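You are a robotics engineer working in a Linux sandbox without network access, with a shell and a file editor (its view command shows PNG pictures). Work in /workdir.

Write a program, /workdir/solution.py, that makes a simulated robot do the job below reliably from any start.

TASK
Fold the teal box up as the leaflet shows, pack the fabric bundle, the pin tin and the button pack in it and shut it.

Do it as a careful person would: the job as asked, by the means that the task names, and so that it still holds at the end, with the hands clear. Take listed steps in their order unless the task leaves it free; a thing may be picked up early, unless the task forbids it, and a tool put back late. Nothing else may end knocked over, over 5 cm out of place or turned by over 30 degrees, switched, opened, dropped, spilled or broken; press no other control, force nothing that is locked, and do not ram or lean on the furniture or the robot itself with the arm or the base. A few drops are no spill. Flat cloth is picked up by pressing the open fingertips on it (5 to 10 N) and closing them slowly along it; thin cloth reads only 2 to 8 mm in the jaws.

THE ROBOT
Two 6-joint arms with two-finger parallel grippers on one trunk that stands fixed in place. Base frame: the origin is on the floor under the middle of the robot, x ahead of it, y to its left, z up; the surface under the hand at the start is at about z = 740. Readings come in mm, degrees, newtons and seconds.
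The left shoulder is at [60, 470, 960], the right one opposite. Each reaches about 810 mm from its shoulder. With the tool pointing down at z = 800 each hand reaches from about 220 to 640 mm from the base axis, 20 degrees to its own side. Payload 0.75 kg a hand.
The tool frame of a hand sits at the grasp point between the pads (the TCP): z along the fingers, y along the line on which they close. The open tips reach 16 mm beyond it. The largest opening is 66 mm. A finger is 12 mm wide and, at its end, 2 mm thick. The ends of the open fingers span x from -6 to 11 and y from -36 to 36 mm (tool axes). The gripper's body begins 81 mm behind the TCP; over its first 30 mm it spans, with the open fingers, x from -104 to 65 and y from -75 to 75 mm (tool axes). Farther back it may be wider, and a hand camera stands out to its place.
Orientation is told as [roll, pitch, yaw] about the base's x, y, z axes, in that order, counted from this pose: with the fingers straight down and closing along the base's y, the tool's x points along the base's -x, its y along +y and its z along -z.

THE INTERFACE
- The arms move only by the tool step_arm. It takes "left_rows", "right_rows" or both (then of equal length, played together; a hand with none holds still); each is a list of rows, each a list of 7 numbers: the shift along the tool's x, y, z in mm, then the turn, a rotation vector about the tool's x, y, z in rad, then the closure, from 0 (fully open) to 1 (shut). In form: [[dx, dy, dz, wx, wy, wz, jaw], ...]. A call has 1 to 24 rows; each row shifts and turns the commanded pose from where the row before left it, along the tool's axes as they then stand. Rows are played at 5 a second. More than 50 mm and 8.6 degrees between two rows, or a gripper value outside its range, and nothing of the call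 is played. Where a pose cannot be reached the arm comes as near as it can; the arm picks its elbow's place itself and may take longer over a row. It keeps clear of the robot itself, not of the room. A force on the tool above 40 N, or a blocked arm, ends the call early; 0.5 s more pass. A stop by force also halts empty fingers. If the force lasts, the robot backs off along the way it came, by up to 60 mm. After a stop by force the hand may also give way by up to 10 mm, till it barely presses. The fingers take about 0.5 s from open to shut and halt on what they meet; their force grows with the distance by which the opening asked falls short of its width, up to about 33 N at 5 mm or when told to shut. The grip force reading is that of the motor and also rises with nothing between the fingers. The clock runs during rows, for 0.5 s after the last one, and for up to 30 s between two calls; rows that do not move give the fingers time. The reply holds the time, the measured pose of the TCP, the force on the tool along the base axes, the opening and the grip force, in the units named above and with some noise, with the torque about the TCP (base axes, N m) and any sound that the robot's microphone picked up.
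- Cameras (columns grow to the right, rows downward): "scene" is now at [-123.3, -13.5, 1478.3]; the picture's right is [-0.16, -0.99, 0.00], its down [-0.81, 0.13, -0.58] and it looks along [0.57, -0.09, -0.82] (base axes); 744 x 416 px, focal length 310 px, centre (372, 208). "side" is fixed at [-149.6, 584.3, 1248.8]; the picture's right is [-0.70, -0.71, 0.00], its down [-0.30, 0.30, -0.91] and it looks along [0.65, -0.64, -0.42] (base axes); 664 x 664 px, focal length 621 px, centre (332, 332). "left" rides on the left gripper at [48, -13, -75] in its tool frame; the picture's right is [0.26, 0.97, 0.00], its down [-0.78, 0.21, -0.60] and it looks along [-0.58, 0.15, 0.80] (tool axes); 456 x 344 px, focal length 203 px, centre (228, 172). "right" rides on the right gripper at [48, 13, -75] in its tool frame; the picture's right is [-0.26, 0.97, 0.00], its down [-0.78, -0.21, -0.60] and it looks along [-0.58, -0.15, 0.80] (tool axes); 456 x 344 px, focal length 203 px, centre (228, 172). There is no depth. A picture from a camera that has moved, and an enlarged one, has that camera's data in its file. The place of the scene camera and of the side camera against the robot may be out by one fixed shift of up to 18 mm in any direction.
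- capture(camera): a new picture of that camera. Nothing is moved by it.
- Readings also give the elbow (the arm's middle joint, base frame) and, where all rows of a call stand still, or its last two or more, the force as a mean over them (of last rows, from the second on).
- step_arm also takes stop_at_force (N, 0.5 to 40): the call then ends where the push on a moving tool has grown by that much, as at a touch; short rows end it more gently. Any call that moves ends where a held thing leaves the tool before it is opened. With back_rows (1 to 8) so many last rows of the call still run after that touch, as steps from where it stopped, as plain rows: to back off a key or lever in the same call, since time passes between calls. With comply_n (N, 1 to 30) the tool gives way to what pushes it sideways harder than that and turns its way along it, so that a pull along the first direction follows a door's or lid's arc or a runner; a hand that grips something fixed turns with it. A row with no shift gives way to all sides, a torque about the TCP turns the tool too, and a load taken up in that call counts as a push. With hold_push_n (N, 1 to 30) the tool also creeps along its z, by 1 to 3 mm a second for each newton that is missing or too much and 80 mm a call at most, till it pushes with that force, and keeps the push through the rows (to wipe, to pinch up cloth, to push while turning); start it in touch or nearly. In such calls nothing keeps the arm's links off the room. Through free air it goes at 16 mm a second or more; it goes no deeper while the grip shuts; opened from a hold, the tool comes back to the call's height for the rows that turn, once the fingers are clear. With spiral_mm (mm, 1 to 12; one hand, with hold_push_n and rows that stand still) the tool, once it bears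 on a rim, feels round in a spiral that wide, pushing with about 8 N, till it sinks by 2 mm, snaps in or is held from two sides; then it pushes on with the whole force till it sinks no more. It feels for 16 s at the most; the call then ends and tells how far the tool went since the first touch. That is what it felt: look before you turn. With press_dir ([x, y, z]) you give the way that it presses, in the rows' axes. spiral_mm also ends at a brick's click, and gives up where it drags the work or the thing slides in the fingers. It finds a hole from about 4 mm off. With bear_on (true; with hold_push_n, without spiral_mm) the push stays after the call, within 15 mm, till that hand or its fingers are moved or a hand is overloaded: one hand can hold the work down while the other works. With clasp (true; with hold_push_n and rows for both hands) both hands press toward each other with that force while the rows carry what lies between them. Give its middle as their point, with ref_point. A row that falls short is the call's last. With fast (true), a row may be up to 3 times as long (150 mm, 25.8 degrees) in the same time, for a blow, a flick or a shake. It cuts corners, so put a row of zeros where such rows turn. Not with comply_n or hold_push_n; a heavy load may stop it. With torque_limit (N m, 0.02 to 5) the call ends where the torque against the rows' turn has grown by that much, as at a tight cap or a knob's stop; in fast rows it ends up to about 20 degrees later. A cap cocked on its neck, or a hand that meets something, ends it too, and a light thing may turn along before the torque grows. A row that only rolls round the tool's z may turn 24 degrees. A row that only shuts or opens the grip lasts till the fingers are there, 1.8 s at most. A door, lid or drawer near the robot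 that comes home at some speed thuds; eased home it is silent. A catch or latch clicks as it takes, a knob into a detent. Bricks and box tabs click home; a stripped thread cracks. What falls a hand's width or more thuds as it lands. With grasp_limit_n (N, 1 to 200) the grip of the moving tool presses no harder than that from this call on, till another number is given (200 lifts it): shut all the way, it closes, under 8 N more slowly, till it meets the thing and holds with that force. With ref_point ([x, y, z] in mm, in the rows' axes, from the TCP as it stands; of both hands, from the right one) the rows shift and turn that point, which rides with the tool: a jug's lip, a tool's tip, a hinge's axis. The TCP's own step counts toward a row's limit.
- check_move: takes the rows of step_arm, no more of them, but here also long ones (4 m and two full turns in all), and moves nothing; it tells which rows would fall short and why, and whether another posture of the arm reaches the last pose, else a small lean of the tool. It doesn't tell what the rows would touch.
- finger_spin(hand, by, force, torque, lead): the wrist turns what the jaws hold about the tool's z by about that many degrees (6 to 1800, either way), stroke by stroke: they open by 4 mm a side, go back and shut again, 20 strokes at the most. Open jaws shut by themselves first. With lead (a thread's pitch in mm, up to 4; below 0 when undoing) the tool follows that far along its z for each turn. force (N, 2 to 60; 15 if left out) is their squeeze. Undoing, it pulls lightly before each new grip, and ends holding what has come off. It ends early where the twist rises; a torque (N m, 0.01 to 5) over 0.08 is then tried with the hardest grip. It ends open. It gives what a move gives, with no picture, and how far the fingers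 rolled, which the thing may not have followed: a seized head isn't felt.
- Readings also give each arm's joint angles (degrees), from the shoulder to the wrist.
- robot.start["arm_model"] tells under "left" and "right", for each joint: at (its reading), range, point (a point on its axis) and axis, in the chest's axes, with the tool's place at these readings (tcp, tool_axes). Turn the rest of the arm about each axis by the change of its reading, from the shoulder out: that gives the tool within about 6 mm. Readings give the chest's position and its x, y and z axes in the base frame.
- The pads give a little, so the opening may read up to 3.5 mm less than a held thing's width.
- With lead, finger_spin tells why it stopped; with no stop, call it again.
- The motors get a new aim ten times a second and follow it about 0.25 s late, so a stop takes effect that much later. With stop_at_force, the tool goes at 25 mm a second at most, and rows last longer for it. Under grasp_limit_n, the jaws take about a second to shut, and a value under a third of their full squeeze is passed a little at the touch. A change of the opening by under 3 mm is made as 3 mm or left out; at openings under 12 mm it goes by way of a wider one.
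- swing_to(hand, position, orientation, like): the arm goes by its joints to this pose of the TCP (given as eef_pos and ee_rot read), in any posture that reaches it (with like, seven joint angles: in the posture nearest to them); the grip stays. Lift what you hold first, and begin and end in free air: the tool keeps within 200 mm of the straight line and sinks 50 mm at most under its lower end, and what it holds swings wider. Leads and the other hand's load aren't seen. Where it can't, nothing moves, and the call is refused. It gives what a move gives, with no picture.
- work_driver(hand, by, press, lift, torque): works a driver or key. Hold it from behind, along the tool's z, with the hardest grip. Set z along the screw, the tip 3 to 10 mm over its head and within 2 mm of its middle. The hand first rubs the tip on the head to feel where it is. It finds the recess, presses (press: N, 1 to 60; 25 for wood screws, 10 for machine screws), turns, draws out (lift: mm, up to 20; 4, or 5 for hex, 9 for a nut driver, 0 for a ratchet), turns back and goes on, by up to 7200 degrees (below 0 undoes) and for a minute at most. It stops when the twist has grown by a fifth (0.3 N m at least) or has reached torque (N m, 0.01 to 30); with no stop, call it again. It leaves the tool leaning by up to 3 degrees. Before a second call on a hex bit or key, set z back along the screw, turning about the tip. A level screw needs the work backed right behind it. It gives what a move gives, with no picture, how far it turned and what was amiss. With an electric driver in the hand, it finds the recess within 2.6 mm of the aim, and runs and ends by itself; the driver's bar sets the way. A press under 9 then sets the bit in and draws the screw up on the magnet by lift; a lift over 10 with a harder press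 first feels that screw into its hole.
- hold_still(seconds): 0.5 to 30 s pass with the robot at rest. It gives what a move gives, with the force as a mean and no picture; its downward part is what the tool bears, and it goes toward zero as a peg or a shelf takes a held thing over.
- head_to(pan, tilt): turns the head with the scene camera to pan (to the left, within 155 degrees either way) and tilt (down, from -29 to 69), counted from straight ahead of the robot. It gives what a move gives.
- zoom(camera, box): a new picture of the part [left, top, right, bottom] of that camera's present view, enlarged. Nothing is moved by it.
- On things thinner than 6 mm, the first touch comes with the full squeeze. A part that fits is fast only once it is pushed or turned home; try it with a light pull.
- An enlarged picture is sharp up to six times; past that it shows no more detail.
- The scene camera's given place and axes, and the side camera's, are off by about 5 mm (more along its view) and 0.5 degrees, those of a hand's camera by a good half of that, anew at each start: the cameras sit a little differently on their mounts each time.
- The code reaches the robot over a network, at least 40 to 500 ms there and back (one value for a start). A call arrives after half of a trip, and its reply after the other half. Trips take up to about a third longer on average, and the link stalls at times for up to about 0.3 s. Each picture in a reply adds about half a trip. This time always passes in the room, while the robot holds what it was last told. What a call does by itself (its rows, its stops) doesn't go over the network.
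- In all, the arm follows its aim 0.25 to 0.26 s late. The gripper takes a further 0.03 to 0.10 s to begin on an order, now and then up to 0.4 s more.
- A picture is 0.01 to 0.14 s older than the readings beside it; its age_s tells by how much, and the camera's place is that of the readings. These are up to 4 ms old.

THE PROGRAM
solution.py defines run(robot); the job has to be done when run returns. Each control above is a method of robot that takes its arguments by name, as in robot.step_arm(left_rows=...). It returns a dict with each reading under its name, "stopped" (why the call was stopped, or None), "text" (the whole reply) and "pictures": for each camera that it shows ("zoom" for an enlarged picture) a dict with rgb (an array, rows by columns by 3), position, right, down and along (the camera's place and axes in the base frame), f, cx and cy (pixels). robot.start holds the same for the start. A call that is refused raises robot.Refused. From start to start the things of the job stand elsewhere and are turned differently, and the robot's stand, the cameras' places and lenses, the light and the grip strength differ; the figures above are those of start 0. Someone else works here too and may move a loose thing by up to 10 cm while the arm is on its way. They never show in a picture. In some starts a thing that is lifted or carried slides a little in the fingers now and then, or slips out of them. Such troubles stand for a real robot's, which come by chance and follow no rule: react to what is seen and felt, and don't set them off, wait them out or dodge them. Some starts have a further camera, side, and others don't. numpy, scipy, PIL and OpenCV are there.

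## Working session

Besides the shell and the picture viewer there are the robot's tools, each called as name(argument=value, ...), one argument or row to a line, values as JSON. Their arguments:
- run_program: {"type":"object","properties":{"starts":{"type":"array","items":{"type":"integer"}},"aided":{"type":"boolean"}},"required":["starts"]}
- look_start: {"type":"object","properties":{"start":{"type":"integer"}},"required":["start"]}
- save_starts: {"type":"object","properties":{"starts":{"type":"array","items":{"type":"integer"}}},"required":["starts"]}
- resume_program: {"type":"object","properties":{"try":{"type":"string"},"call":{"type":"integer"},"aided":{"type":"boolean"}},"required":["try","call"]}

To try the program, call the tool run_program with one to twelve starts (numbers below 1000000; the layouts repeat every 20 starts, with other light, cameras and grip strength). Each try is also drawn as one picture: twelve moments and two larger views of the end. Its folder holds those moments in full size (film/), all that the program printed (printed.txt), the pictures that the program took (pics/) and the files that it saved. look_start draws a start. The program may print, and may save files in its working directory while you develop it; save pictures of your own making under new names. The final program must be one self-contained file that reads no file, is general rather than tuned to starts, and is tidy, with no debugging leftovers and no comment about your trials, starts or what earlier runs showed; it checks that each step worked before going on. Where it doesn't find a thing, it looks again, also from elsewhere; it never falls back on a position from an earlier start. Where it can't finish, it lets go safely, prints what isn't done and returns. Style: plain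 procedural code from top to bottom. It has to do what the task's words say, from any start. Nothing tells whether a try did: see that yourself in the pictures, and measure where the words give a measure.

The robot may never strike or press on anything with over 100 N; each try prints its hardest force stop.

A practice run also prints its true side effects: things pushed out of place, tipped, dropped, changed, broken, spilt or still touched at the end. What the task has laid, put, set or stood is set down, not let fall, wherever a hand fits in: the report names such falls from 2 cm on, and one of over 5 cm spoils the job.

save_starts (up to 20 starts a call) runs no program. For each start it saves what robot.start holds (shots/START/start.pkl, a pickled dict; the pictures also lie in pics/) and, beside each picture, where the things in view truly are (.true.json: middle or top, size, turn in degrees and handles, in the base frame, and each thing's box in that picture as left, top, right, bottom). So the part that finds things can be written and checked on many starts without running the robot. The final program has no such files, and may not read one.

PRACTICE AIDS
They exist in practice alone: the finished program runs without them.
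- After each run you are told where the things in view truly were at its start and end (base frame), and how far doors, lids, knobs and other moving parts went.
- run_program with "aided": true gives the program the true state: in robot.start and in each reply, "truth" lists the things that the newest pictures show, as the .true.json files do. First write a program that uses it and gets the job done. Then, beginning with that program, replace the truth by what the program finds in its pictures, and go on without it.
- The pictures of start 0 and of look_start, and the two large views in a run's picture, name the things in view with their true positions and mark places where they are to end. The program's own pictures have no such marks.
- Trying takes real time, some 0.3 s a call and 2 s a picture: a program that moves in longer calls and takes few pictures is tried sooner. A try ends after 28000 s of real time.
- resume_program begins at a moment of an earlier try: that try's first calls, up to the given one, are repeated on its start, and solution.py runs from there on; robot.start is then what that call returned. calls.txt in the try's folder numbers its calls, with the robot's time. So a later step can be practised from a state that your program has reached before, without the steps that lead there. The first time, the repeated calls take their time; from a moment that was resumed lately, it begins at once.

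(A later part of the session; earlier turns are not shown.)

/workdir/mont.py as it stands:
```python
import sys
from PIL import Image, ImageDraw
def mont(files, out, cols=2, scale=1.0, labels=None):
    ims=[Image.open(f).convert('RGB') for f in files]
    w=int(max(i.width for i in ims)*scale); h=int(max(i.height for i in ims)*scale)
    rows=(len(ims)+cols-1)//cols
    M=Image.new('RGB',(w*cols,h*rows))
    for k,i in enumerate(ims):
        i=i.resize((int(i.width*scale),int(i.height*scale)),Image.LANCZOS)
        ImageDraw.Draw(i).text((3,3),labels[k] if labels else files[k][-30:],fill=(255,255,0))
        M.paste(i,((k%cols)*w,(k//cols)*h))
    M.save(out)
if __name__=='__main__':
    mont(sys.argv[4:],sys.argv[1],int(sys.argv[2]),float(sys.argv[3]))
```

```bash
cd /workdir && cat dev/look.py dev/track.py
```

```text
# ---------------------------------------------------------------- the blank and the cameras

CARD = 3.0
HALF_OUTLINE = [(0, -193), (27, -193), (29.3, -196.3), (60.3, -196.3), (63, -193), (75.7, -193), (78.6, -138.7), (83, -138.7),
                (83, -86.6), (85, -86.6), (85, -143), (120.3, -143), (130.3, -123), (130.3, -84), (132.5, -84), (132.5, 83.7),
                (130.3, 83.7), (130.3, 121.4), (120.3, 141.7), (85, 141.7), (85, 84), (81.5, 84), (81.5, 137.8), (77.2, 137.8),
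                (77.2, 143.6), (84, 145.2), (91.8, 149), (103.3, 161.3), (111.8, 175), (120, 191.6), (120, 277.4), (78, 293.8),
                (77.5, 301.5), (72.3, 301.5), (60.7, 343.8), (0, 343.8)]
SLOT = [(26.4, -82.4), (63.1, -82.4), (63.1, -77.8), (26.4, -77.8)]
MAP_CORNER = np.array([-240.0, -300.0])
MAP_SCALE = 3


def outline_map():
    """Signed distance to the flat blank's outline, on a grid in the blank's own frame."""
    inside = np.zeros((750 * MAP_SCALE, 480 * MAP_SCALE), np.uint8)
    for shape, value in ((HALF_OUTLINE, 1), (SLOT, 0)):
        for side in (1, -1):
            corners = (np.array(shape) * [side, 1] - MAP_CORNER) * MAP_SCALE
            cv2.fillPoly(inside, [np.round(corners * 16).astype(np.int32)], value, shift=4)
    return (cv2.distanceTransform(1 - inside, cv2.DIST_L2, 5) - cv2.distanceTransform(inside, cv2.DIST_L2, 5)) / MAP_SCALE


def off_outline(xy):
    grid = (xy - MAP_CORNER) * MAP_SCALE
    return ndimage.map_coordinates(state["outline"], [grid[..., 1], grid[..., 0]], order=1, mode="nearest")


def camera_pose(name, picture, q=None):
    """Place and axes (right, down, along) of a picture's camera, corrected by the calibration."""
    at = np.array(picture["position"], float)
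    A = Rotation.from_matrix(np.array([picture["right"], picture["down"], picture["along"]], float).T).as_matrix()
    if name == "scene":
        return at + state["scene"][:3], A @ turn(state["scene"][3:])
    q = state[name]["q"] if q is None else q
    _, _, told, T = chain(name, q)
    p, R = tip_pose(name, q)
    mount = state[name]["mount"]
    return p + R @ (T.T @ (at - told) + mount[:3] - TIP), R @ turn(mount[3:]) @ T.T @ A


def take(name, around=None, radius=None):
    """A picture with its calibrated camera; enlarged to the ball of `radius` about `around` if given."""
    if around is None:
        picture = robot.capture(camera=name)["pictures"][name]
        state[name + " view"] = dict(picture, q=state[name]["q"] if name in HANDS else None)
    else:
        whole = dict(state[name + " view"])
        whole["at"], whole["axes"] = camera_pose(name, whole, whole.get("q"))
        if name in HANDS:
            (p0, R0), (p1, R1) = tip_pose(name, whole["q"]), tip(name)
            whole["at"], whole["axes"] = p1 + R1 @ R0.T @ (whole["at"] - p0), R1 @ R0.T @ whole["axes"]
        height, width = whole["rgb"].shape[:2]
        half = min(max(radius * whole["f"] / np.linalg.norm(around - whole["at"]), height / 12), height / 2)
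        half = np.array([half * width / height, half])
        middle = np.clip(project(whole, around), half, [width, height] - half)
        picture = robot.zoom(camera=name, box=[int(x) for x in np.r_[middle - half, middle + half]])["pictures"]["zoom"]
    picture = dict(picture, name=name)
    picture["at"], picture["axes"] = camera_pose(name, picture)
    return picture


def project(picture, points):
    local = (np.asarray(points, float) - picture["at"]) @ picture["axes"]
    return local[..., :2] / local[..., 2:] * picture["f"] + [picture["cx"], picture["cy"]]


def sight_lines(picture, pixels):
    flat = (np.asarray(pixels, float) - [picture["cx"], picture["cy"]]) / picture["f"]
    return np.concatenate([flat, np.ones_like(flat[..., :1])], -1)


def on_level(picture, pixels, z):
    lines = sight_lines(picture, pixels) @ picture["axes"].T
    return picture["at"] + lines * (z - picture["at"][2]) / np.minimum(lines[..., 2:], -1e-3)


def teal_mask(picture):
    rgb = cv2.GaussianBlur(picture["rgb"].astype(np.float32), (0, 0), 0.7)
    r, g, b = np.moveaxis(rgb, 2, 0)
    return (((g + b) / 2 - r) / (rgb.mean(2) + 20) > 0.25) & (g > 0.85 * b) & (b > 0.7 * g), rgb


def blank_edge(picture):
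    """Sub-pixel points where the large teal patches border on something light."""
    mask, rgb = teal_mask(picture)
    count, labels, stats, _ = cv2.connectedComponentsWithStats(mask.astype(np.uint8))
    if count < 2:
        return np.zeros((0, 2)), mask
    mask = np.isin(labels, 1 + np.flatnonzero(stats[1:, 4] > 0.15 * stats[1:, 4].max()))
    contours, _ = cv2.findContours(mask.astype(np.uint8), cv2.RETR_LIST, cv2.CHAIN_APPROX_NONE)
    points = np.concatenate(contours)[:, 0]
    points = points[(points > 5).all(1) & (points < np.array(mask.shape[::-1]) - 6).all(1)]
    dy, dx = np.gradient(cv2.GaussianBlur(mask.astype(np.float32), (0, 0), 1.5))
    outward = -np.c_[dx[points[:, 1], points[:, 0]], dy[points[:, 1], points[:, 0]]]
    outward /= np.linalg.norm(outward, axis=1, keepdims=True) + 1e-9
    steps = np.arange(-4, 4.1, 0.5)
    across = points[:, None] + outward[:, None] * steps[:, None]
    r, g, b = (ndimage.map_coordinates(rgb[..., k], [across[..., 1], across[..., 0]], order=1) for k in range(3))
    teal = (g + b) / 2 - r
    clear = (r[:, -1] > 0.9 * g[:, 0]) & (teal[:, 0] - teal[:, -1] > 12)
    share = np.clip((teal - teal[:, -1:]) / np.maximum(teal[:, :1] - teal[:, -1:], 1), 0, 1)
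    return (points + outward * (steps[0] + 0.5 * (share.sum(1) - 0.5))[:, None])[clear] + 0.5, mask


def slope(function, x, step):
    return np.array([(function(x + d) - function(x - d)) / (2 * step) for d in np.eye(len(x)) * step]).T


def robust_fit(function, x, scales):
    for scale in scales:
        fit = least_squares(function, x, lambda x: slope(function, x, 0.3), loss="cauchy", f_scale=scale, max_nfev=30)
        x = fit.x
    return fit


def find_blank(picture):
    """Middle of the floor panel and turn (x, y, angle) of the flat blank, or None."""
    pixels, mask = blank_edge(picture)
    if len(pixels) < 150:
        return None
    edge = on_level(picture, pixels[::max(1, len(pixels) // 400)], TABLE + CARD)[:, :2]
    middle = np.median(on_level(picture, np.argwhere(mask)[::20, ::-1], TABLE + CARD)[:, :2], 0)

    def misses(x):
        return off_outline((edge - x[:2]) @ rz(x[2] / 200)[:2, :2])

    guesses = [np.r_[middle + [dx, dy] - rz(a)[:2, 1] * 70, a * 200]
               for a in np.radians(np.arange(0, 360, 6)) for dx in range(-60, 61, 20) for dy in range(-60, 61, 20)]
    guesses.sort(key=lambda x: np.minimum(np.abs(misses(x)), 15).mean())
    fit = min((robust_fit(misses, x, (8, 2)) for x in guesses[:5]), key=lambda fit: fit.cost)
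    return fit.x / [1, 1, 200] if np.mean(np.abs(fit.fun) < 8) > 0.7 else None


def blank_frame(place):
    return np.array([place[0], place[1], TABLE]), rz(place[2])


def camera_over_blank(picture, place):
    """The camera's pose in the blank's frame, from the outline, with its weights; None if unclear."""
    pixels, _ = blank_edge(picture)
    if len(pixels) < 120:
        return None
    lines = sight_lines(picture, pixels[::max(1, len(pixels) // 500)])
    origin, B = blank_frame(place)
    at, A = B.T @ (picture["at"] - origin), B.T @ picture["axes"]

    def misses(x):
        rays = lines @ (turn(x[3:] / 200) @ A).T
        depth = (CARD - at[2] - x[2]) / np.minimum(rays[:, 2], -0.05)
        return np.r_[off_outline((at + x[:3] + rays * depth[:, None])[:, :2]) * picture["f"] / depth, 0.03 * x]

    for start in [np.zeros(6)] + list(np.eye(6)[3:] * 20) + list(np.eye(6)[3:] * -20):
        fit = robust_fit(misses, start, (10, 3, 0.7))
        if np.mean(np.abs(fit.fun[:-6]) < 1.2) > 0.78:
            spread = 4 * np.linalg.inv(fit.jac.T @ fit.jac) + 0.09 * np.eye(6)
            return at + fit.x[:3], turn(fit.x[3:] / 200) @ A, np.linalg.cholesky(np.linalg.inv(spread)).T
    return None


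def set_calibration(x):
    """Unpacks the calibration numbers, each in units of its expected size."""
    state["scene"] = x[:6] * np.r_[[12] * 3, [0.009] * 3]
    for hand, y in zip(HANDS, x[6:36].reshape(2, 15)):
        offset = y[:6] * np.radians([1, 0.4, 0.4, 4, 4, 5])
        ahead = np.radians([0, 10, 110, 0, 60, 0])
        shift = chain(hand, ahead)[2] - chain(hand, ahead + offset)[2] + 2.5 * y[6:9]
        state[hand].update(offset=offset, shift=shift, mount=y[9:] * np.r_[[3] * 3, [0.005] * 3])


def fit_calibration(views, places):
    """Joint offsets, camera mounts and the blank's places that agree best with all views."""
    def misses(x):
        set_calibration(x[:36])
        out = [x[:36]]
        for name, picture, q, index, (at, A, weights) in views:
            origin, B = blank_frame(x[36:].reshape(-1, 3)[index] / [1, 1, 200])
            p, R = camera_pose(name, picture, q)
            out.append(weights @ np.r_[B.T @ (p - origin) - at, 200 * turn_of(B.T @ R @ A.T)])
        return np.concatenate(out)

    x = np.r_[state["calibration"], (np.array(places) * [1, 1, 200]).ravel()]
    fit = least_squares(misses, x, loss="soft_l1", f_scale=3, max_nfev=12)
    state["calibration"] = fit.x[:36]
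    set_calibration(fit.x[:36])
    return list(fit.x[36:].reshape(-1, 3) / [1, 1, 200])


def rest_station(hand):
    """A pose beside the box from which the hand's camera sees it."""
    side = 1 if hand == "left" else -1
    return np.array([370.0, 400.0 if side > 0 else -470.0, 960.0]), rz(np.radians(-80 * side)) @ DOWN, OPENING


def look_for_blank():
    for _ in range(3):
        place = find_blank(take("scene"))
        if place is not None:
            origin, B = blank_frame(place)
            picture = take("scene", origin + B @ [0, 70, 0], 210)
            seen = camera_over_blank(picture, place)
            if seen:
                return place, picture, seen
        move(**{hand: (rest_station(hand)[0] + [-40, 100 if hand == "left" else -100, 0], DOWN, OPENING) for hand in HANDS}, swing=True)
    raise Trouble("the flat box isn't to be seen")


def survey_stations(hand, place):
    """Poses of varied lean and roll from which the hand's camera sees much of the blank's outline."""
    origin, B = blank_frame(place)
    side = 1 if hand == "left" else -1
    stations = []
    for out, across, roll, height, shift in ((10, 0, 0, 230, 0), (25, 25, -50, 150, -50), (15, 0, -115, 130, 40), (25, -25, -50, 110, 70),
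                                             (10, -30, 0, 90, 0), (-5, 0, 50, 120, 60), (15, 0, 115, 110, -30), (30, 22, 50, 130, 0)):
        target = origin + B @ [0, shift - 30 * side, 0]
        heading = np.arctan2(*(target - SHOULDER[hand])[1::-1])
        R = rz(heading) @ ry(np.radians(-out)) @ rx(np.radians(across)) @ DOWN @ rz(np.radians(roll) * side)
        view = R @ [-0.45, 0, 0.89]
        p = target + view * height / view[2]
        p[0] = max(p[0], 300)
        back = unit((SHOULDER[hand] - p) * [1, 1, 0])
        while np.linalg.norm(p - (HAND + TIP[2]) * R[:, 2] - SHOULDER[hand]) > 565:
            p = p + 10 * back
        if posture(hand, p, R) is not None:
            stations.append((p, R, OPENING))
    return stations


SPOT = np.array([405.0, -25.0, np.radians(195)])


def off_spot(place):
    return max(np.linalg.norm((place - SPOT)[:2]), 200 * abs(wrap(place[2] - SPOT[2])))


def drag_blank(place):
    """Presses on the blank with both hands and slides it toward the spot where it is folded."""
    origin, B = blank_frame(place)
    flat = max(state["fold"].values(), default=0) < 30
    spots = [np.array([x, y, CARD]) for y in (-140, -100, -60, -20) for x in (0, -40, 40) if flat or (x, y) == (0, -20)]
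    spots = [s for s in spots if (origin + B @ s)[0] > 300 and np.linalg.norm((origin + B @ s - SHOULDER["left"])[:2]) < 705]
    points = {"left": spots[0], "right": [-20, 220, CARD]} if spots else {"right": [0, 70, CARD]}
    step = np.r_[(SPOT - place)[:2], wrap(SPOT[2] - place[2]) if spots else 0]

    def at(hand, share):
        origin, B = blank_frame(place + share * step)
        return origin + B @ points[hand]

    def tool(hand, share):
        p = at(hand, share)
        lean = next((a for a in range(10, 36, 5) if wrist_reach(hand, p, leaning(hand, p, a)) < 560), 35)
        return leaning(hand, p, lean)

    move(**{hand: (at(hand, 0) + [0, 0, 60 if flat else 100], tool(hand, 0), 8) for hand in points}, swing=True, within=4)
    move(**{hand: (at(hand, 0) - [0, 0, 9], tool(hand, 0), 8) for hand in points}, speed=10)
    high = {hand: [0, 0, tip(hand)[0][2] - TABLE - CARD] for hand in points}
    push = np.array([0, 0, -4.0])
    move(**{hand: [(at(hand, s) + high[hand], tool(hand, s), 8, push) for s in np.linspace(0, 1, 4)] for hand in points}, speed=10)
    for _ in range(2):
        move(**{hand: (*goal(hand)[:3], goal(hand)[3] + np.clip(felt_force(hand), -2, 2) * [1, 1, 0, 0, 0, 0]) for hand in points})
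    move(**{hand: [(tip(hand)[0] + [0, 0, z], tool(hand, 1), 8) for z in (10, 90)] for hand in points}, speed=20)
    move(**{hand: rest_station(hand) for hand in HANDS}, speed=45, swing=True)


def bring_to_spot(within):
    for _ in range(4):
        place, picture, seen = look_for_blank()
        if off_spot(place) < within:
            return place, picture, seen
        drag_blank(place)
    raise Trouble("the flat box can't be slid to where both hands reach it")


def calibrate():
    """Finds the blank and, with it as the target, the true geometry of both arms and the cameras."""
    state["outline"] = outline_map()
    state["calibration"] = np.zeros(36)
    set_calibration(state["calibration"])
    move(**{hand: rest_station(hand) for hand in HANDS}, within=5, swing=True)
    note(robot.head_to(pan=0, tilt=54))
    place, picture, seen = bring_to_spot(25)
    places, views = [place], [("scene", picture, None, 0, seen)]
    for hand in HANDS:
        for _ in range(3):
            found = []
            for station in survey_stations(hand, places[-1]):
                move(**{hand: station}, speed=45, within=50, swing=True)
                picture = take(hand)
                seen = camera_over_blank(picture, places[-1])
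                if seen:
                    found.append((hand, picture, state[hand]["q"], len(places) - 1, seen))
                    if len(found) in (1, 3):
                        places = fit_calibration(views + found, places)
            move(**{hand: rest_station(hand)}, speed=45, swing=True)
            place, picture, seen = look_for_blank()
            if np.linalg.norm((place - places[-1])[:2]) < 4 and abs(wrap(place[2] - places[-1][2])) < 0.02 and len(found) >= 5:
                views += found
                break
            places.append(place)
            views.append(("scene", picture, None, len(places) - 1, seen))
        else:
            raise Trouble(f"the {hand} arm can't be calibrated")
        places = fit_calibration(views, places)
    state["box"] = blank_frame(bring_to_spot(10)[0])
    locate()

# ---------------------------------------------------------------- the box as it is being folded

def mirrored(half):
    return half + [(-x, y) for x, y in reversed(half)]


# name: (panel it hangs on, a point of its crease, the way from the crease into the panel, outline), all on the flat blank
PANELS = {
    "floor": (None, None, None, mirrored([(81.5, -86.6), (81.5, 86.5)])),
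    "front": ("floor", (0, -86.6), (0, -1), mirrored([(83, -137.8), (83, -86.6)])),
    "top": ("front", (0, -137.8), (0, -1), mirrored([(78.6, -144.4), (78.6, -137.8)])),
    "inner": ("top", (0, -144.4), (0, -1), mirrored([(75.7, -193), (78.3, -144.4)])),
    "back": ("floor", (0, 86.5), (0, 1), mirrored([(81.5, 86.5), (81.5, 137.4)])),
    "lid": ("back", (0, 137.4), (0, 1), mirrored([(77.2, 137.4), (77.2, 300.8)])),
    "flap": ("lid", (0, 300.8), (0, 1), mirrored([(72.3, 300.8), (60.7, 343.8)])),
}
for sign, where in ((1, "near"), (-1, "far")):
    for name, parent, crease, way, corners in (
            ("side", "floor", (81.5, 0), (1, 0), [(81.5, -84), (132.5, -84), (132.5, 84), (81.5, 84)]),
            ("front ear", where + " side", (0, -83.2), (0, -1), [(85, -84), (85, -143), (120.3, -143), (130.3, -123), (130.3, -84)]),
            ("back ear", where + " side", (0, 83.2), (0, 1), [(85, 84), (130.3, 84), (130.3, 121.4), (120.3, 141.7), (85, 141.7)]),
            ("wing", "lid", (77.2, 0), (1, 0), [(77.2, 143.6), (91.8, 149), (111.8, 175), (120, 191.6), (120, 277.4), (77.2, 293.8)])):
        PANELS[f"{where} {name}"] = (parent, (sign * crease[0], crease[1]), (sign * way[0], way[1]), [(sign * x, y) for x, y in corners])


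def panel_frame(name, angles):
    """Turn and shift that carry points of the flat blank to where the panel is, in the box's frame."""
    parent, crease, way, _ = PANELS[name]
    if parent is None:
        return np.eye(3), np.zeros(3)
    R, shift = panel_frame(parent, angles)
    crease = np.r_[crease, CARD / 2]
    fold = turn(np.radians(angles.get(name, 0.0)) * np.array([way[1], -way[0], 0]))
    return R @ fold, shift + R @ (crease - fold @ crease)


def on_panel(name, angles, point):
    R, shift = panel_frame(name, angles)
    return np.asarray(point, float) @ R.T + shift


def cut_edges():
    """Points along the card's cut edges, each with its outward direction and the number of its panel."""
    points = []
    for number, (_, _, _, corners) in enumerate(PANELS.values()):
        corners = np.array(corners, float)
        for a, b in zip(corners, np.roll(corners, 1, 0)):
            outward = unit([b[1] - a[1], a[0] - b[0]])
            outward *= np.sign(outward @ (a - corners.mean(0)))
            count = max(1, round(np.linalg.norm(b - a) / EDGE_STEP))
            for s in (np.arange(count) + 0.5) / count:
                p = a + s * (b - a)
                if not any(inside_panel(other, p + 4 * outward) for other in PANELS if joined(other, list(PANELS)[number])):
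                    points.append([*p, CARD / 2, *outward, 0, number])
    points = np.array(points)
    return points[:, :3], points[:, 3:6], points[:, 6].astype(int)


def joined(a, b):
    return PANELS[a][0] == b or PANELS[b][0] == a


def inside_panel(name, point):
    return cv2.pointPolygonTest(np.float32(PANELS[name][3]), (float(point[0]), float(point[1])), False) >= 0


def panel_map():
    """The number of the panel at each square millimetre of the flat blank; -1 beside it."""
    numbers = np.full((750, 480), -1, np.int16)
    for number, (_, _, _, corners) in enumerate(PANELS.values()):
        cv2.fillPoly(numbers, [np.round(corners - MAP_CORNER).astype(np.int32)], number)
    return numbers


CREASES = [name for name in PANELS if name != "floor"]
MOST_FOLDED = {"top": 100, "inner": 115}
CHAINS = [{"front": range(0, 95, 9), "top": range(0, 101, 20), "inner": range(0, 111, 22)}, {"back": range(0, 95, 6), "lid": range(0, 95, 6)}]
EDGE_STEP = 5.0
EDGES = cut_edges()
PANEL_MAP = panel_map()
SLABS = [np.array([(x, y, z) for x, y in corners for z in (CARD / 2, CARD)]) for _, _, _, corners in PANELS.values()]


def balanced(picture):
    """The picture's colours as shares of the table's colour."""
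    rgb = cv2.GaussianBlur(picture["rgb"].astype(np.float32), (0, 0), 0.6)
    light = rgb.min(2) > np.percentile(rgb.min(2), 70)
    return rgb / np.median(rgb[light], 0)


def box_evidence(picture):
    """Per pixel: how much it looks like a face of the card (or, below zero, like none), and like a cut edge."""
    rgb = balanced(picture)
    r, g, b = np.moveaxis(rgb, 2, 0)
    grey = rgb.mean(2)
    tint = (np.minimum(g, b) - r) / (grey + 0.08)
    face = np.clip((tint - 0.3) / 0.2, -1, 1)
    robot_part = cv2.morphologyEx(np.uint8((grey < 0.4) & (np.abs(tint) < 0.2)), cv2.MORPH_OPEN, np.ones((7, 7), np.uint8))
    walled_in = ndimage.binary_fill_holes(ndimage.binary_closing(face > 0, iterations=3)) & (face < 0)
    patches = cv2.morphologyEx(np.uint8(walled_in), cv2.MORPH_OPEN, np.ones((7, 7), np.uint8))
    known = cv2.dilate(robot_part | patches, np.ones((5, 5), np.uint8)) == 0
    warm = (r - g) / (grey + 0.08)
    edge = np.clip(cv2.morphologyEx(warm, cv2.MORPH_TOPHAT, np.ones((9, 9), np.uint8)) / 0.3 - 0.4, -0.4, 1)
    return np.float32(face * known), np.float32(cv2.GaussianBlur(edge * known, (0, 0), 0.8))


def box_match(picture, evidence, place, angles):
    """How well the box, so placed and folded, explains the picture; in pixels."""
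    origin, B = blank_frame(place)
    frames = [panel_frame(name, angles) for name in PANELS]
    turns = np.array([B @ R for R, _ in frames])
    shifts = np.array([origin + B @ shift for _, shift in frames])
    cover = np.zeros(evidence[0].shape, np.uint8)
    for slab, R, shift in zip(SLABS, turns, shifts):
        hull = cv2.convexHull(np.float32(project(picture, slab @ R.T + shift) - 0.5))
        cv2.fillConvexPoly(cover, np.int32(hull * 16), 1, shift=4)
    points, outward, owner = EDGES
    points = np.einsum("nij,nj->ni", turns[owner], points) + shifts[owner]
    sight = picture["at"] - points
    distance = np.linalg.norm(sight, axis=1)
    facing = np.maximum((np.einsum("nij,nj->ni", turns[owner], outward) * sight).sum(1), 0) / distance
    flat, toward = (points - shifts[:, None]) @ turns, sight @ turns
    share = (CARD / 2 - flat[..., 2]) / np.where(np.abs(toward[..., 2]) < 1e-6, 1e-6, toward[..., 2])
    hit = np.clip(flat[..., :2] + share[..., None] * toward[..., :2] - MAP_CORNER, 0, [479, 749]).astype(int)
    hidden = ((share * distance > 2) & (PANEL_MAP[hit[..., 1], hit[..., 0]] == np.arange(len(PANELS))[:, None])).any(0)
    area = ~hidden * facing * CARD * EDGE_STEP * (picture["f"] / distance) ** 2
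    pixels = project(picture, points)[:, ::-1].T - 0.5
    face, edge = (ndimage.map_coordinates(e, pixels, order=1) for e in evidence)
    return cv2.mean(evidence[0], cover)[0] * cv2.countNonZero(cover) + area @ (3 * edge - face), cover


def fit_box(pictures, place, angles, free):
    """The place and the `free` angles that explain the pictures best. The first picture alone fixes the place."""
    evidence = [box_evidence(picture) for picture in pictures]
    count = 3 + len(free)
    start = np.r_[place[:2], np.degrees(place[2]), [angles.get(name, 0.0) for name in free], np.zeros(2 * len(pictures) - 2)]
    known = {}

    def unpack(x):
        return np.r_[x[:2], np.radians(x[2])], {**angles, **dict(zip(free, np.clip(x[3:count], -5, [MOST_FOLDED.get(name, 150) for name in free])))}

    def match(k, x):
        slip = np.r_[0, 0, x[count:]][2 * k:2 * k + 2]
        key = (k, *x[:count], *slip)
        if key not in known:
            picture = dict(pictures[k], at=pictures[k]["at"] + pictures[k]["axes"][:, :2] @ slip)
            known[key] = box_match(picture, evidence[k], *unpack(x))[0] - 3 * slip @ slip
        return known[key]

    def score(x):
        return sum(match(k, x) for k in range(len(pictures))) - 1.5 * np.abs(x - start)[3:count].sum()

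    single = list(np.diag(np.r_[1, 1, 0.4, [1.2] * len(free), np.ones(len(start) - count)]))
    ways = single + [single[2] + single[0] * k for k in (-0.8, 0.8)]
    ways += [single[3 + i] - k * single[3 + j] for i, a in enumerate(free) for j, b in enumerate(free) if PANELS[b][0] == a for k in (1, 1.4)]
    x, best = start, score(start)
    for step in (8, 4, "chains", "sweep", 4, 2, "sweep", 2, 1, 0.5):
        if step in ("chains", "sweep"):
            for grid in CHAINS if step == "chains" else [{name: range(-4, 125, 4)} for name in free]:
                if set(grid) <= set(free):
                    trials = np.tile(x, (1 + np.prod([len(values) for values in grid.values()]), 1))
                    trials[1:, [3 + free.index(name) for name in grid]] = list(itertools.product(*grid.values()))
                    x = max(trials, key=score)
                    best = score(x)
            continue
        for _ in range(8):
            before = best
            for way in ways:
                for sign in (1, -1):
                    while (trial := score(x + sign * step * way)) > best:
                        x, best = x + sign * step * way, trial
            if best == before:
                break
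    place, angles = unpack(x)
    place = fit_box(pictures[:1], place, angles, ())[0] if len(pictures) > 1 else place
    return place, angles, agreement(pictures[0], evidence[0], place, angles)


def agreement(picture, evidence, place, angles):
    """The overlap of the box, so placed and folded, with the card in the picture; from 0 to 1."""
    cover = box_match(picture, evidence, place, angles)[1] > 0
    patches, _ = ndimage.label(evidence[0] > 0)
    card = np.isin(patches, patches[cover & (patches > 0)]) & (ndimage.distance_transform_edt(~cover) < 12)
    return np.sum(cover & card) / max(1, np.sum((cover & (evidence[0] != 0)) | card))


def box_place():
    origin, B = state["box"]
    return np.array([origin[0], origin[1], np.arctan2(B[1, 0], B[0, 0])])


def at_rest(hand):
    return np.linalg.norm(goal(hand)[0] - rest_station(hand)[0]) < 25


def locate(*free, expect={}, expect_place=None):
    """Measures where the box stands and how far the named creases are folded; looks further if it isn't as expected."""
    place = box_place() if expect_place is None else expect_place
    angles = {**state["fold"], **expect}
    middle = blank_frame(place)[0] + blank_frame(place)[1] @ [0, 70, 50]
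    for attempt in range(4):
        pictures = [take(name, middle, 330 if attempt else 220) for name in ["scene"] + [hand for hand in HANDS if at_rest(hand)]]
        guess = place
        if attempt > 1:
            around = [place + [dx, dy, a] for dx in (-70, 0, 70) for dy in (-70, 0, 70) for a in (0, -0.4, 0.4)]
            fits = [fit_box(pictures[:1], start, angles, ()) for start in around]
            guess = max(fits, key=lambda fit: fit[2] - 0.2 * abs(wrap(fit[0][2] - place[2])))[0]
        found_place, found, share = fit_box(pictures, guess, angles, state["loose"] if attempt else free)
        seen(pictures, found_place, found, state["loose"] if attempt else free, share)
        if share > 0.86:
            state.update(box=blank_frame(found_place), fold=found)
            return
    raise Trouble("the box doesn't look as it should")
```

```bash
cd /workdir && cat dev/pack.py dev/main.py dev/dbg.py dev/f1.py dev/f2.py dev/g6.py mk.py mkfinal.py ed.py
```

```text
# ---------------------------------------------------------------- finding the things to pack

THICK = 18.0


def rectangle(x0, x1, y):
    return np.array([(x0, -y), (x1, -y), (x1, y), (x0, y)], float)


# half length, half width and corner radius; colour; its patches seen from above, and how far down they go; place and turn in the tray
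ITEMS = {
    "fabric bundle": dict(shape=(42.5, 25, 0), colour="red", patches=[rectangle(-42.5, -11, 25), rectangle(11, 42.5, 25)], depth=6, home=(0, 31, 0)),
    "pin tin": dict(shape=(25.5, 25.5, 25.5), colour="blue", patches=[25.5 * np.c_[cosd(np.arange(0, 360, 20)), sind(np.arange(0, 360, 20))]],
                    depth=6, home=(-25, -27, 0)),
    "button pack": dict(shape=(27.5, 20, 0), colour="yellow", patches=[rectangle(-27.5, 27.5, 20)], depth=THICK, home=(35, -29, 0)),
}


def colour_patches(picture, colour):
    """Numbers the patches of a colour that lie on the pale table or on the card, each filled out to its convex hull."""
    rgb = balanced(picture)
    r, g, b = np.moveaxis(rgb / (rgb.mean(2, keepdims=True) + 0.03), 2, 0)
    mask = {"red": r - g - np.abs(g - b) > 0.3, "blue": b - np.maximum(r, g) > 0.3, "yellow": np.minimum(r, g) - b > 0.45}[colour]
    patches = np.zeros(mask.shape, np.int32)
    contours, _ = cv2.findContours(np.uint8(ndimage.binary_opening(mask, np.ones((2, 2)))), cv2.RETR_EXTERNAL, cv2.CHAIN_APPROX_SIMPLE)
    for hull in map(cv2.convexHull, contours):
        (x, y), radius = cv2.minEnclosingCircle(hull)
        around = np.radians(np.arange(0, 360, 10))
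        if np.median(ndimage.map_coordinates(r - b, [y + 2 * radius * np.sin(around), x + 2 * radius * np.cos(around)], order=0, mode="nearest")) < 0.3:
            cv2.fillConvexPoly(patches, hull, 1)
    return ndimage.label(patches)[0]


def in_tray(place):
    return np.abs((place[:2] - state["box"][0][:2]) @ state["box"][1][:2, :2]).max() < 72


def ground(place):
    return TABLE + CARD * in_tray(place)


def item_match(picture, patches, name, place):
    """The overlap of a thing, so placed, with the coloured patches that it touches; from 0 to 1."""
    item, top = ITEMS[name], ground(place) + THICK
    cover = np.zeros(patches.shape, np.uint8)
    for corners in item["patches"]:
        flat = place[:2] + corners @ rz(place[2])[:2, :2].T
        pixels = project(picture, [(*p, z) for p in flat for z in (top, top - item["depth"])]) - 0.5
        cv2.fillConvexPoly(cover, np.int32(cv2.convexHull(np.float32(np.clip(pixels, -2000, 2000))) * 16), 1, shift=4)
    shared = np.bincount(patches[cover > 0], minlength=patches.max() + 1)
    sizes = np.bincount(patches.ravel())
    touched = (shared > 0.2 * sizes)[1:] | (shared > 0.2 * shared.sum())[1:]
    return shared[1:].sum() / max(1, shared[0] + np.where(touched, sizes[1:], shared[1:]).sum())


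def fit_item(picture, name):
    """Overlap and place (x, y, angle) of each patch in a picture that may be this thing, the best first."""
    patches = np.pad(colour_patches(picture, ITEMS[name]["colour"]), 100)
    picture = dict(picture, cx=picture["cx"] + 100, cy=picture["cy"] + 100)
    fits = []
    for number, (rows, columns) in enumerate(ndimage.find_objects(patches), 1):
        pixels = np.argwhere(patches[rows, columns] == number)[:, ::-1] + [columns.start + 0.5, rows.start + 0.5]
        flat = on_level(picture, pixels, TABLE + THICK)[:, :2]
        middle = flat.mean(0)
        if not 500 < cv2.contourArea(cv2.convexHull(np.float32(flat))) < 6000 or np.linalg.norm(middle - state["box"][0][:2]) > 580:
            continue
        margin = 2 * max(rows.stop - rows.start, columns.stop - columns.start)
        x0, y0 = max(0, columns.start - margin), max(0, rows.start - margin)
        part, view = patches[y0:rows.stop + margin, x0:columns.stop + margin], dict(picture, cx=picture["cx"] - x0, cy=picture["cy"] - y0)

        def score(x):
            return item_match(view, part, name, x)

        offset = ITEMS[name]["patches"][0].mean(0)
        x = max((np.r_[middle - rz(a)[:2, :2] @ offset, a] for a in np.radians(np.arange(0, 360, 15))), key=score)
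        best = score(x)
        for step in (4, 2, 1, 0.5):
            for way in list(np.diag([step, step, step / 40])) * 3:
                for sign in (1, -1):
                    while (trial := score(x + sign * way)) > best:
                        x, best = x + sign * way, trial
        fits.append((best, x))
    return sorted(fits, key=lambda fit: -fit[0])


def spot_item(camera, name):
    """The thing's place as one camera sees it; None if it doesn't."""
    fits = fit_item(take(camera), name)
    if camera == "scene":
        closer = [fit_item(take(camera, np.r_[place[:2], TABLE + THICK], 80), name) for score, place in fits[:2] if score > 0.25]
        fits = sorted(sum(closer, []), key=lambda fit: -fit[0])
    spotted(camera, name, fits)
    if fits and fits[0][0] > 0.55:
        state["items"][name] = fits[0][1]
        return fits[0][1]
    return None


def find_item(name):
    """Looks for a thing with the scene camera and with the left hand's, which goes from place to place until it is found."""
    p, R, gap = rest_station("left")
    for shift in ((0, 0, 0), (-80, -70, 0), (130, -60, 0), (0, -260, 0), (40, 150, 0)):
        move(left=(p + shift, R, gap), swing=True, speed=45)
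        for camera in ("scene", "left"):
            place = spot_item(camera, name)
            if place is not None:
                return place
    raise Trouble(f"the {name} isn't to be seen")


# ---------------------------------------------------------------- packing

GRIP_HEIGHT = 5.0
PLATFORM = (-320, 0, 0, 500, 700, 0, 830)


def obstacles(but):
    """Upright blocks (x, y, angle, half length, half width, corner radius, top): the robot's platform, the tray's walls, the other things."""
    angle = box_place()[2]
    walls = [(*on_box(x, y, 0)[:2], angle, length, width, 0, TABLE + 53) for x, y, length, width in
             ((SIDE_HINGE, 0, 1.5, 87), (-SIDE_HINGE, 0, 1.5, 87), (0, SANDWICH, 83, 5), (0, 86, 83, 2))]
    return [PLATFORM] + walls + [(*place, *ITEMS[name]["shape"], ground(place) + THICK) for name, place in state["items"].items() if name != but]


def clearance(points, blocks):
    least = np.inf
    for x, y, angle, length, width, radius, top in blocks:
        out = np.abs((points[:, :2] - [x, y]) @ rz(angle)[:2, :2]) - [length - radius, width - radius]
        beside = np.linalg.norm(np.maximum(out, 0), axis=1) + np.minimum(out.max(1), 0) - radius
        least = min(least, np.maximum(beside, points[:, 2] - top).min())
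    return least


def hand_points(p, R, gap):
    """Points on the outsides of the fingers and on the corners of the gripper's body."""
    fingers = [(x * (5 + 0.37 * s), y * (gap / 2 + 2 + 0.45 * s), -s) for s in range(0, 61, 4) for x in (-1, 0, 1) for y in (-1, 1)]
    body = [(x, side * y, -97) for x, y in ((-110, 22), (-70, 22), (-32, 75), (28, 75), (62, 22)) for side in (-1, 1)]
    return p + np.array(fingers + body) @ R.T


def item_points(name, place):
    length, width, radius = ITEMS[name]["shape"]
    a = np.arange(5, 360, 10)
    rim = np.c_[np.clip(2 * cosd(a), -1, 1) * (length - radius) + radius * cosd(a), np.clip(2 * sind(a), -1, 1) * (width - radius) + radius * sind(a)]
    return np.c_[place[:2] + np.r_[rim, [(0, 0)]] @ rz(place[2])[:2, :2].T, np.full(len(a) + 1, TABLE)]


def heading_of(p):
    return np.arctan2(*(p[:2] - SHOULDER["left"][:2])[::-1])


def carrying_at(xy, height, roll, lean, gap):
    """The left fingers round a thing whose bottom is at this height; rolled from the arm's heading, leaning about the line they close on."""
    return np.r_[xy[:2], height + GRIP_HEIGHT], rz(heading_of(xy) + roll) @ ry(np.radians(lean)) @ DOWN, gap


def grip_rolls(name, place, across):
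    """The rolls at which the fingers close across the thing's width (0) or its length (1)."""
    turns = np.arange(0, 360, 30) if ITEMS[name]["shape"][2] else np.array([0, 180]) + 90 * across
    return [roll for roll in wrap(place[2] + np.radians(turns) - heading_of(place)) if abs(roll) < np.radians(160)]


def best_grip(name, place, across, lean, play):
    """Cost and roll of the best way to have the fingers, `play` wider than the thing, round it at a place."""
    options = [(np.inf, 0)]
    for roll in grip_rolls(name, place, across):
        station = carrying_at(place, ground(place), roll, lean, 2 * ITEMS[name]["shape"][1 - across] + play)
        q, reach = posture("left", *station[:2]), wrist_reach("left", *station[:2])
        if q is not None and reach < 584 and abs(q[4]) > 0.35 and abs(q[5]) < 2.9:
            points = hand_points(*station)
            blocks = obstacles(name)
            room = min(clearance(points, blocks[1:]), clearance(points, blocks[:1]) - 12)
            if room > -4:
                options.append((3 * max(0, 8 - room) + max(0, reach - 560) / 2 + abs(roll) + abs(lean) / 5, roll))
    return min(options)


def plan_carry(name, place, targets, leans):
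    """The cheapest way to carry a thing to one of the targets: (across, lean, roll there, target, roll at the target); None if there is none."""
    plans = []
    for across in (0, 1) if ITEMS[name]["shape"][1] < ITEMS[name]["shape"][0] < 30 else (0,):
        for lean in leans:
            cost, roll = best_grip(name, place, across, lean, 12)
            for target in targets if cost < np.inf else ():
                more, last_roll = best_grip(name, target, across, lean, 6)
                plans.append((cost + more + 6 * across + 5 * state["tried"].count((name, across, lean)), across, lean, roll, target, last_roll))
    best = min(plans, key=lambda plan: plan[0], default=[np.inf])
    return best[1:] if best[0] < np.inf else None


def choose_plan(name, place):
    """Straight to the thing's place in the tray, or to another free one there, or else first to a handier place on the table."""
    def free(targets, room):
        return [target for target in targets if clearance(item_points(name, target), obstacles(name)) > room]

    def tray(x, y, angle):
        return np.r_[on_box(x, y, 0)[:2], box_place()[2] + np.radians(angle)]

    home = free([tray(*ITEMS[name]["home"])], 2)
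    elsewhere = [] if home else free([tray(x, y, a) for x in range(-36, 37, 12) for y in range(-30, 43, 12) for a in (0, 90)], 3)
    table = free([np.array([x, y, a]) for x in (400, 480) for y in (220, 300, 380) for a in np.radians([0, 45, 90, 135])], 35)
    return plan_carry(name, place, home + elsewhere, range(-20, 21, 10)) or plan_carry(name, place, table, range(-36, 37, 12))


def hover(name):
    """Brings the open fingers over a thing; returns the plan for carrying it."""
    place = state["items"][name]
    plan = choose_plan(name, place)
    if plan is None:
        raise Trouble(f"the fingers can't get round the {name}")
    p, R, gap = carrying_at(place, ground(place), plan[2], plan[1], OPENING)
    move(left=(p - 100 * R[:, 2], R, gap), swing=True, speed=45, within=3)
    return plan


def pick_up(name):
    """Follows a thing until the hand's camera agrees on where it lies, then grips it; returns the plan for carrying it."""
    for _ in range(5):
        last = state["items"][name]
        hover(name)
        locate_lid()
        place = spot_item("left", name)
        if place is None:
            find_item(name)
        elif np.linalg.norm((place - last)[:2]) < 12:
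            break
    else:
        raise Trouble(f"the {name} doesn't stay where it was seen")
    plan = across, lean, roll, _, _ = hover(name)
    state["tried"].append((name, across, lean))
    width = 2 * ITEMS[name]["shape"][1 - across]
    p, R, gap = carrying_at(place, ground(place), roll, lean, min(OPENING, width + (10 if in_tray(place) else 18)))
    move(left=(p - 24 * R[:, 2], R, gap), speed=20, within=1)
    move(left=(p, R, gap), speed=8, within=2)
    move(left=[(p, R, 0)] * 7, grasp_limit_n=10)
    debug(f"gripped a{across} l{lean} r{np.degrees(roll):.0f}")
    if abs(state["reply"]["left_width"] - width + 1) > 7:
        raise Trouble(f"the {name} isn't between the fingers")
    return plan


def holding():
    return state["reply"]["left_width"] > 25 and "left the tool" not in (state["reply"]["stopped"] or "")


def set_down(station):
    move(left=lifted(station, 24), speed=10, within=1)
    if not holding():
        raise Trouble("the thing has slipped out of the fingers")
    move(left=[station, pushing(station, 0, 0, -2)], speed=6)
    state["carrying"] = False
    debug("set")
    (p, R), gap = tip("left"), state["reply"]["left_width"] + 8
    move(left=[(p, R, 0)] + [(p, R, gap)] * 2, grasp_limit_n=200)
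    move(left=(p + [0, 0, 30], R, gap), speed=8)
    park("left")


def carry(name):
    """Takes a thing over the table and the tray's wall to its place; if it can't get there, it puts the thing back."""
    _, lean, roll, target, last_roll = pick_up(name)
    place, way = state["items"][name], []
    for share in np.linspace(0, 1, 13):
        at = place + share * (target - place)
        near_box = np.linalg.norm(at[:2] - state["box"][0][:2]) < 185
        way.append(carrying_at(at, TABLE + (66 if near_box else 28), roll + share * (last_roll - roll), lean, 0))
    state["carrying"] = True
    try:
        move(left=way, speed=22, swivel=6, within=1.5)
    except Trouble:
        if holding():
            reached = np.argmin([np.linalg.norm(p - tip("left")[0]) for p, _, _ in way])
            move(left=way[reached::-1], speed=22, swivel=6)
            set_down(carrying_at(place, ground(place), roll, lean, 0))
        raise
    set_down(carrying_at(target, ground(target), last_roll, lean, 0))


def packed(name):
    place = find_item(name)
    points = (item_points(name, place) - state["box"][0]) @ state["box"][1]
    return np.abs(points[:, 0]).max() < 75 and -66 < points[:, 1].min() and points[:, 1].max() < 84


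def pack():
    """Packs the things one by one, then checks on all of them once more."""
    for name in ITEMS:
        spot_item("scene", name)
    for name in [*ITEMS, *ITEMS]:
        repeat_until(lambda: packed(name), lambda: carry(name), f"the {name} isn't in the box", 6)
    locate_lid()


# ---------------------------------------------------------------- the job

STEPS = [("find the flat box", calibrate), ("fold up the sides", raise_sides), ("fold in the ears", tuck_ears),
         ("fold and latch the front wall", close_front), ("fold the back wall, the wings and the flap", prepare_lid),
         ("pack the three things", pack), ("shut the lid", close_box)]


def run(the_robot):
    begin(the_robot)
    for number, (what, step) in enumerate(STEPS):
        try:
            step()
        except (Trouble, robot.Refused, np.linalg.LinAlgError) as trouble:
            withdraw()
            print(f"Stopped, as {trouble}. Not done: " + "; ".join(left for left, _ in STEPS[number:]) + ".")
            return
        print(f"Done: {what}.")
import pickle, time
np.set_printoptions(precision=1, suppress=True, linewidth=200)
TRUE={}; NC=[0]; DATA=[]; VERBOSE=[True]
NAMES={'right side':'near side','left side':'far side','right front ear':'near front ear','left front ear':'far front ear','right back ear':'near back ear','left back ear':'far back ear',
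 'front wall':'front','wall top':'top','inner wall':'inner','back wall':'back','lid':'lid','lid flap':'flap','right lid wing':'near wing','left lid wing':'far wing'}
SHORT={'near side':'RS','far side':'LS','near front ear':'RFE','far front ear':'LFE','near back ear':'RBE','far back ear':'LBE','front':'FW','top':'WT','inner':'IW','back':'BW','lid':'L','flap':'LF','near wing':'RW','far wing':'LW'}
class Counting:
    def __init__(s,r): s.r=r; s.start=r.start; s.Refused=r.Refused
    def __getattr__(s,k):
        f=getattr(s.r,k)
        def g(**kw):
            o=f(**kw); NC[0]+=1
            if k=='step_arm': TRUE.clear()
            if 'truth' in o and o.get('pictures'):
                TRUE.update({t['name']:t for t in o['truth']})
            if o.get('stopped'): log('  stopped:',o['stopped'][:90])
            if o.get('heard'): log('  heard:',o['heard'])
            return o
        return g
def log(*a):
    open('log.txt','a').write(f'[{NC[0]}] '+' '.join(map(str,a))+'\n')
def true_fold(): return {NAMES[n[9:]]:t['now'] for n,t in TRUE.items() if n[9:] in NAMES and 'now' in t}
def truth_line():
    t=TRUE.get('teal box'); f=true_fold()
    if state.get('packing') and not at_rest('left'): return str([(n[:3],[int(x) for x in TRUE[n]['centre']],TRUE[n]['tilt']) for n in ITEMS if n in TRUE])+f" tip {tip('left')[0].round()}"
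    return (f"box {[int(x) for x in t['centre']]} y{t['yaw']:.0f} t{t['tilt']} " if t else '')+' '.join(f"{SHORT[n]}={f[n]:.0f}" for n in SHORT if n in f and abs(f[n])>1.5)
def hands_line():
    c,B=state['box']; o=[]
    for h in HANDS:
        p,R=tip(h); g=goal(h)
        if not at_rest(h): o.append(f"{h[0]} p={(B.T@(p-c)).round().astype(int)} e={(B.T@(p-g[0])).round().astype(int)} F={(B.T@np.array(state['reply'][h+'_wrist_force'])).round().astype(int)} w={state['reply'][h+'_width']}")
    return ' | '.join(o)
def debug(tag):
    if not VERBOSE[0]: return
    take('scene',*((tip('left')[0],180) if state.get('packing') else (on_box(0,-70,40),105) if folded('inner')<90 or folded('front')<80 else (on_box(0,80,70),180)))
    log(' ',tag+':',truth_line(),'|',hands_line())
def checkpoint():
    pickle.dump({k:v for k,v in state.items() if k not in('outline',) and not k.startswith('_')},open(f'ck{NC[0]}.pkl','wb'))
def seen(pictures,place,found,free,share):
    import sys
    tag=sys._getframe(2).f_code.co_name; t=TRUE.get('teal box'); f=true_fold()
    err=np.r_[place[:2]-t['centre'][:2],np.degrees(wrap(place[2]-np.radians(t['yaw'])))] if t else None
    log(f"{tag}: at {place[:2].round().astype(int)} y{np.degrees(place[2])%360:.0f} err {err} t{t and t['tilt']} ag {share:.2f} "+' '.join(f"{SHORT[n]}={found[n]:.0f}/{f.get(n,np.nan):.0f}" for n in free)+' ; '+' '.join(f"{SHORT[n]}={f[n]:.0f}" for n in f if n not in free and abs(f[n]-found.get(n,0))>4))
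    pickle.dump(dict(tag=tag,pics=[{k:p[k] for k in('rgb','at','axes','f','cx','cy')} for p in pictures],prior=(box_place(),dict(state['fold'])),place=place,found=found,free=free,truth=dict(TRUE),true_fold=f),open(f'loc{NC[0]}.pkl','wb'))
    if share>0.86:
        state.update(box=blank_frame(place),fold=found); checkpoint()
def guarded(f):
    import traceback
    try: f()
    except Exception as e:
        fr=[x for x in traceback.extract_tb(e.__traceback__) if x.name not in('move','guarded','repeat_until','<lambda>')]
        print('FAILED',NC[0],repr(e)[:150],[f'{x.name}:{x.lineno}' for x in fr[-3:]]); log('FAILED',repr(e))
        try: debug('failed')
        except Exception: pass
    print('end',NC[0],truth_line())
def spotted(camera,name,fits):
    t=TRUE.get(name)
    log(f"  {camera} {name}: "+' '.join(f"{s:.2f} {p[:2].round().astype(int)} {np.degrees(p[2])%180:.0f}" for s,p in fits[:2]), t and f"true {[int(x) for x in t['centre']]} {t['yaw']%180:.0f} t{t['tilt']}")
def job():
    calibrate()
    raise_sides()
    tuck_ears()
    close_front()
    prepare_lid()
    state['packing']=1; pack(); state['packing']=0
    close_box()
def run(r):
    begin(Counting(r)); guarded(job)
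VERBOSE[0]=False
def job():
    calibrate()
    raise_sides()
    tuck_ears()
    close_front()
    prepare_lid()
    state['packing']=1; pack(); state['packing']=0
    close_box()
def run(r):
    begin(Counting(r)); guarded(job)
def job():
    state.update(loose=[n for n in CREASES if n not in LATCHED],items={},tried=[]); state['fold'].update(LATCHED)
    pack(); close_box()
def run(r):
    resume(r); guarded(job)
#!/usr/bin/env python3
"""mk.py exp.py [run call] : builds solution.py from dev parts; with run+call embeds that checkpoint (resume(r) restores it)"""
import sys,base64,glob,pickle,os,zlib
parts=[p for p in ('base','look','track','fold','pack') if os.path.exists(f'dev/{p}.py')]
s=''.join(open(f'dev/{p}.py').read() for p in parts)+open('dev/dbg.py').read()
if len(sys.argv)>2:
    f=glob.glob(f'runs/{sys.argv[2]}*/ck{sys.argv[3]}.pkl')[0]; st=pickle.load(open(f,'rb'))
    for k,v in list(st.items()):
        if k.endswith(' view'): st[k]=dict(v,rgb=v['rgb']*0)
    st.pop('dcam',None)
    import numpy as np
    for h in('left','right'): st[h]['push']=np.r_[st[h]['push'],0,0,0][:6]
    s+=f'''
CK={base64.b64encode(zlib.compress(pickle.dumps(st)))!r}
def resume(r):
    global robot
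    import base64,zlib
    robot=Counting(r); NC[0]={sys.argv[3]}; state.update(pickle.loads(zlib.decompress(base64.b64decode(CK)))); state['outline']=outline_map()
'''
    print(f)
open('solution.py','w').write(s+open(sys.argv[1]).read())
#!/usr/bin/env python3
"""builds the tidy solution.py from the dev parts"""
import re,ast
HEAD='''"""Folds the teal mailer box, packs three things in it and shuts it.

The flat blank is first slid to where both hands reach it and serves as the target on which arms and cameras are calibrated.
After each fold a model of the box is fitted to the pictures, and a fold that hasn't held is made again.

Lengths are in mm, forces in N. In the box's own frame x points across it, toward the robot when it lies at its work spot
(the "near" side), and y from the front wall toward the lid. A "station" is a pose of the fingertips with the gap between
them and, if there is one, the force that they are to push with.
"""
'''
parts=[open(f'dev/{p}.py').read().strip('\n') for p in ('base','look','track','fold','pack','main')]
s=HEAD+'\n\n\n'.join(parts)+'\n'
s=re.sub(r'^ *(debug|seen|spotted)\(.*\n','',s,flags=re.M)
ast.parse(s)
open('solution.py','w').write(s)
print(len(s.splitlines()),'lines')
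def sub(path,*pairs):
    s=open(path).read()
    for a,b in pairs:
        assert s.count(a)==1,(path,s.count(a),a)
        s=s.replace(a,b)
    open(path,'w').write(s)
def cut(path,start,end,new):
    s=open(path).read(); i=s.index(start); j=s.index(end,i) if end else len(s)
    open(path,'w').write(s[:i]+new+s[j:])
```

```bash
cd /workdir && cat pic.py; ls runs/058_start28*/ | head; grep -n "" runs/058_start28*/calls.txt | sed -n 385,430p | cut -c1-200; cat runs/058_start28*/printed.txt
```

```text
#!/usr/bin/env python3
"""pic.py RUN START cols scale call... : montage (/tmp/m.png) of the zoom/capture pictures taken at these calls"""
import sys,glob
from mont import mont
d=f'runs/{sys.argv[1]}_start{sys.argv[2]}'
calls=[int(l.split()[0]) for l in open(d+'/calls.txt') if l.split()[-1] in('zoom','capture')]
files=sorted((f for f in glob.glob(d+'/pics/*.png') if int(f.split('/')[-1].split('_')[0])>0),key=lambda f:int(f.split('/')[-1].split('_')[0]))
m=dict(zip(calls[-len(files):],files[-len(calls):]))
want=[int(x) for x in sys.argv[5:]]
mont([m[c] for c in want],'/tmp/m.png',int(sys.argv[3]),float(sys.argv[4]),[str(c) for c in want]); print(len(calls),len(files))
calls.txt
film
film.png
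pics
printed.txt
solution.py
385:385 922.6 s capture
386:386 923.1 s zoom
387:387 923.8 s capture
388:388 924.3 s zoom
389:389 925.6 s step_arm
390:390 926.0 s capture
391:391 926.6 s zoom
392:392 927.4 s zoom
393:393 931.7 s step_arm
394:394 932.0 s zoom
395:395 932.6 s zoom
396:396 936.0 s capture
397:397 942.0 s step_arm
398:398 944.0 s step_arm
399:399 945.2 s step_arm
400:400 946.4 s step_arm
401:401 947.7 s step_arm
402:402 949.6 s step_arm
403:403 950.8 s step_arm
404:404 952.0 s step_arm
405:405 958.3 s step_arm
406:406 959.7 s step_arm
407:407 961.7 s step_arm
408:408 963.5 s step_arm
409:409 966.2 s step_arm
410:410 966.5 s zoom
411:411 967.0 s zoom
412:412 967.5 s zoom
413:413 974.0 s step_arm
414:414 974.3 s capture
415:415 974.9 s zoom
416:416 975.6 s zoom
417:417 981.7 s step_arm
418:418 983.1 s step_arm
419:419 984.4 s step_arm
420:420 985.6 s step_arm
421:421 986.0 s zoom
422:422 986.5 s zoom
423:423 989.6 s capture
424:424 991.1 s step_arm
425:425 992.9 s step_arm
426:426 994.2 s step_arm
427:427 995.5 s step_arm
428:428 997.3 s step_arm
429:429 998.5 s step_arm
430:430 999.8 s step_arm
Done: find the flat box.
Done: fold up the sides.
Done: fold in the ears.
Done: fold and latch the front wall.
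Done: fold the back wall, the wings and the flap.
A step failed and is taken up again: the fabric bundle isn't between the fingers
Done: pack the three things.
Done: shut the lid.
```

```bash
cd /workdir && python3 pic.py 058 28 2 0.9 396 414 415 423
```

```text
127 127
```

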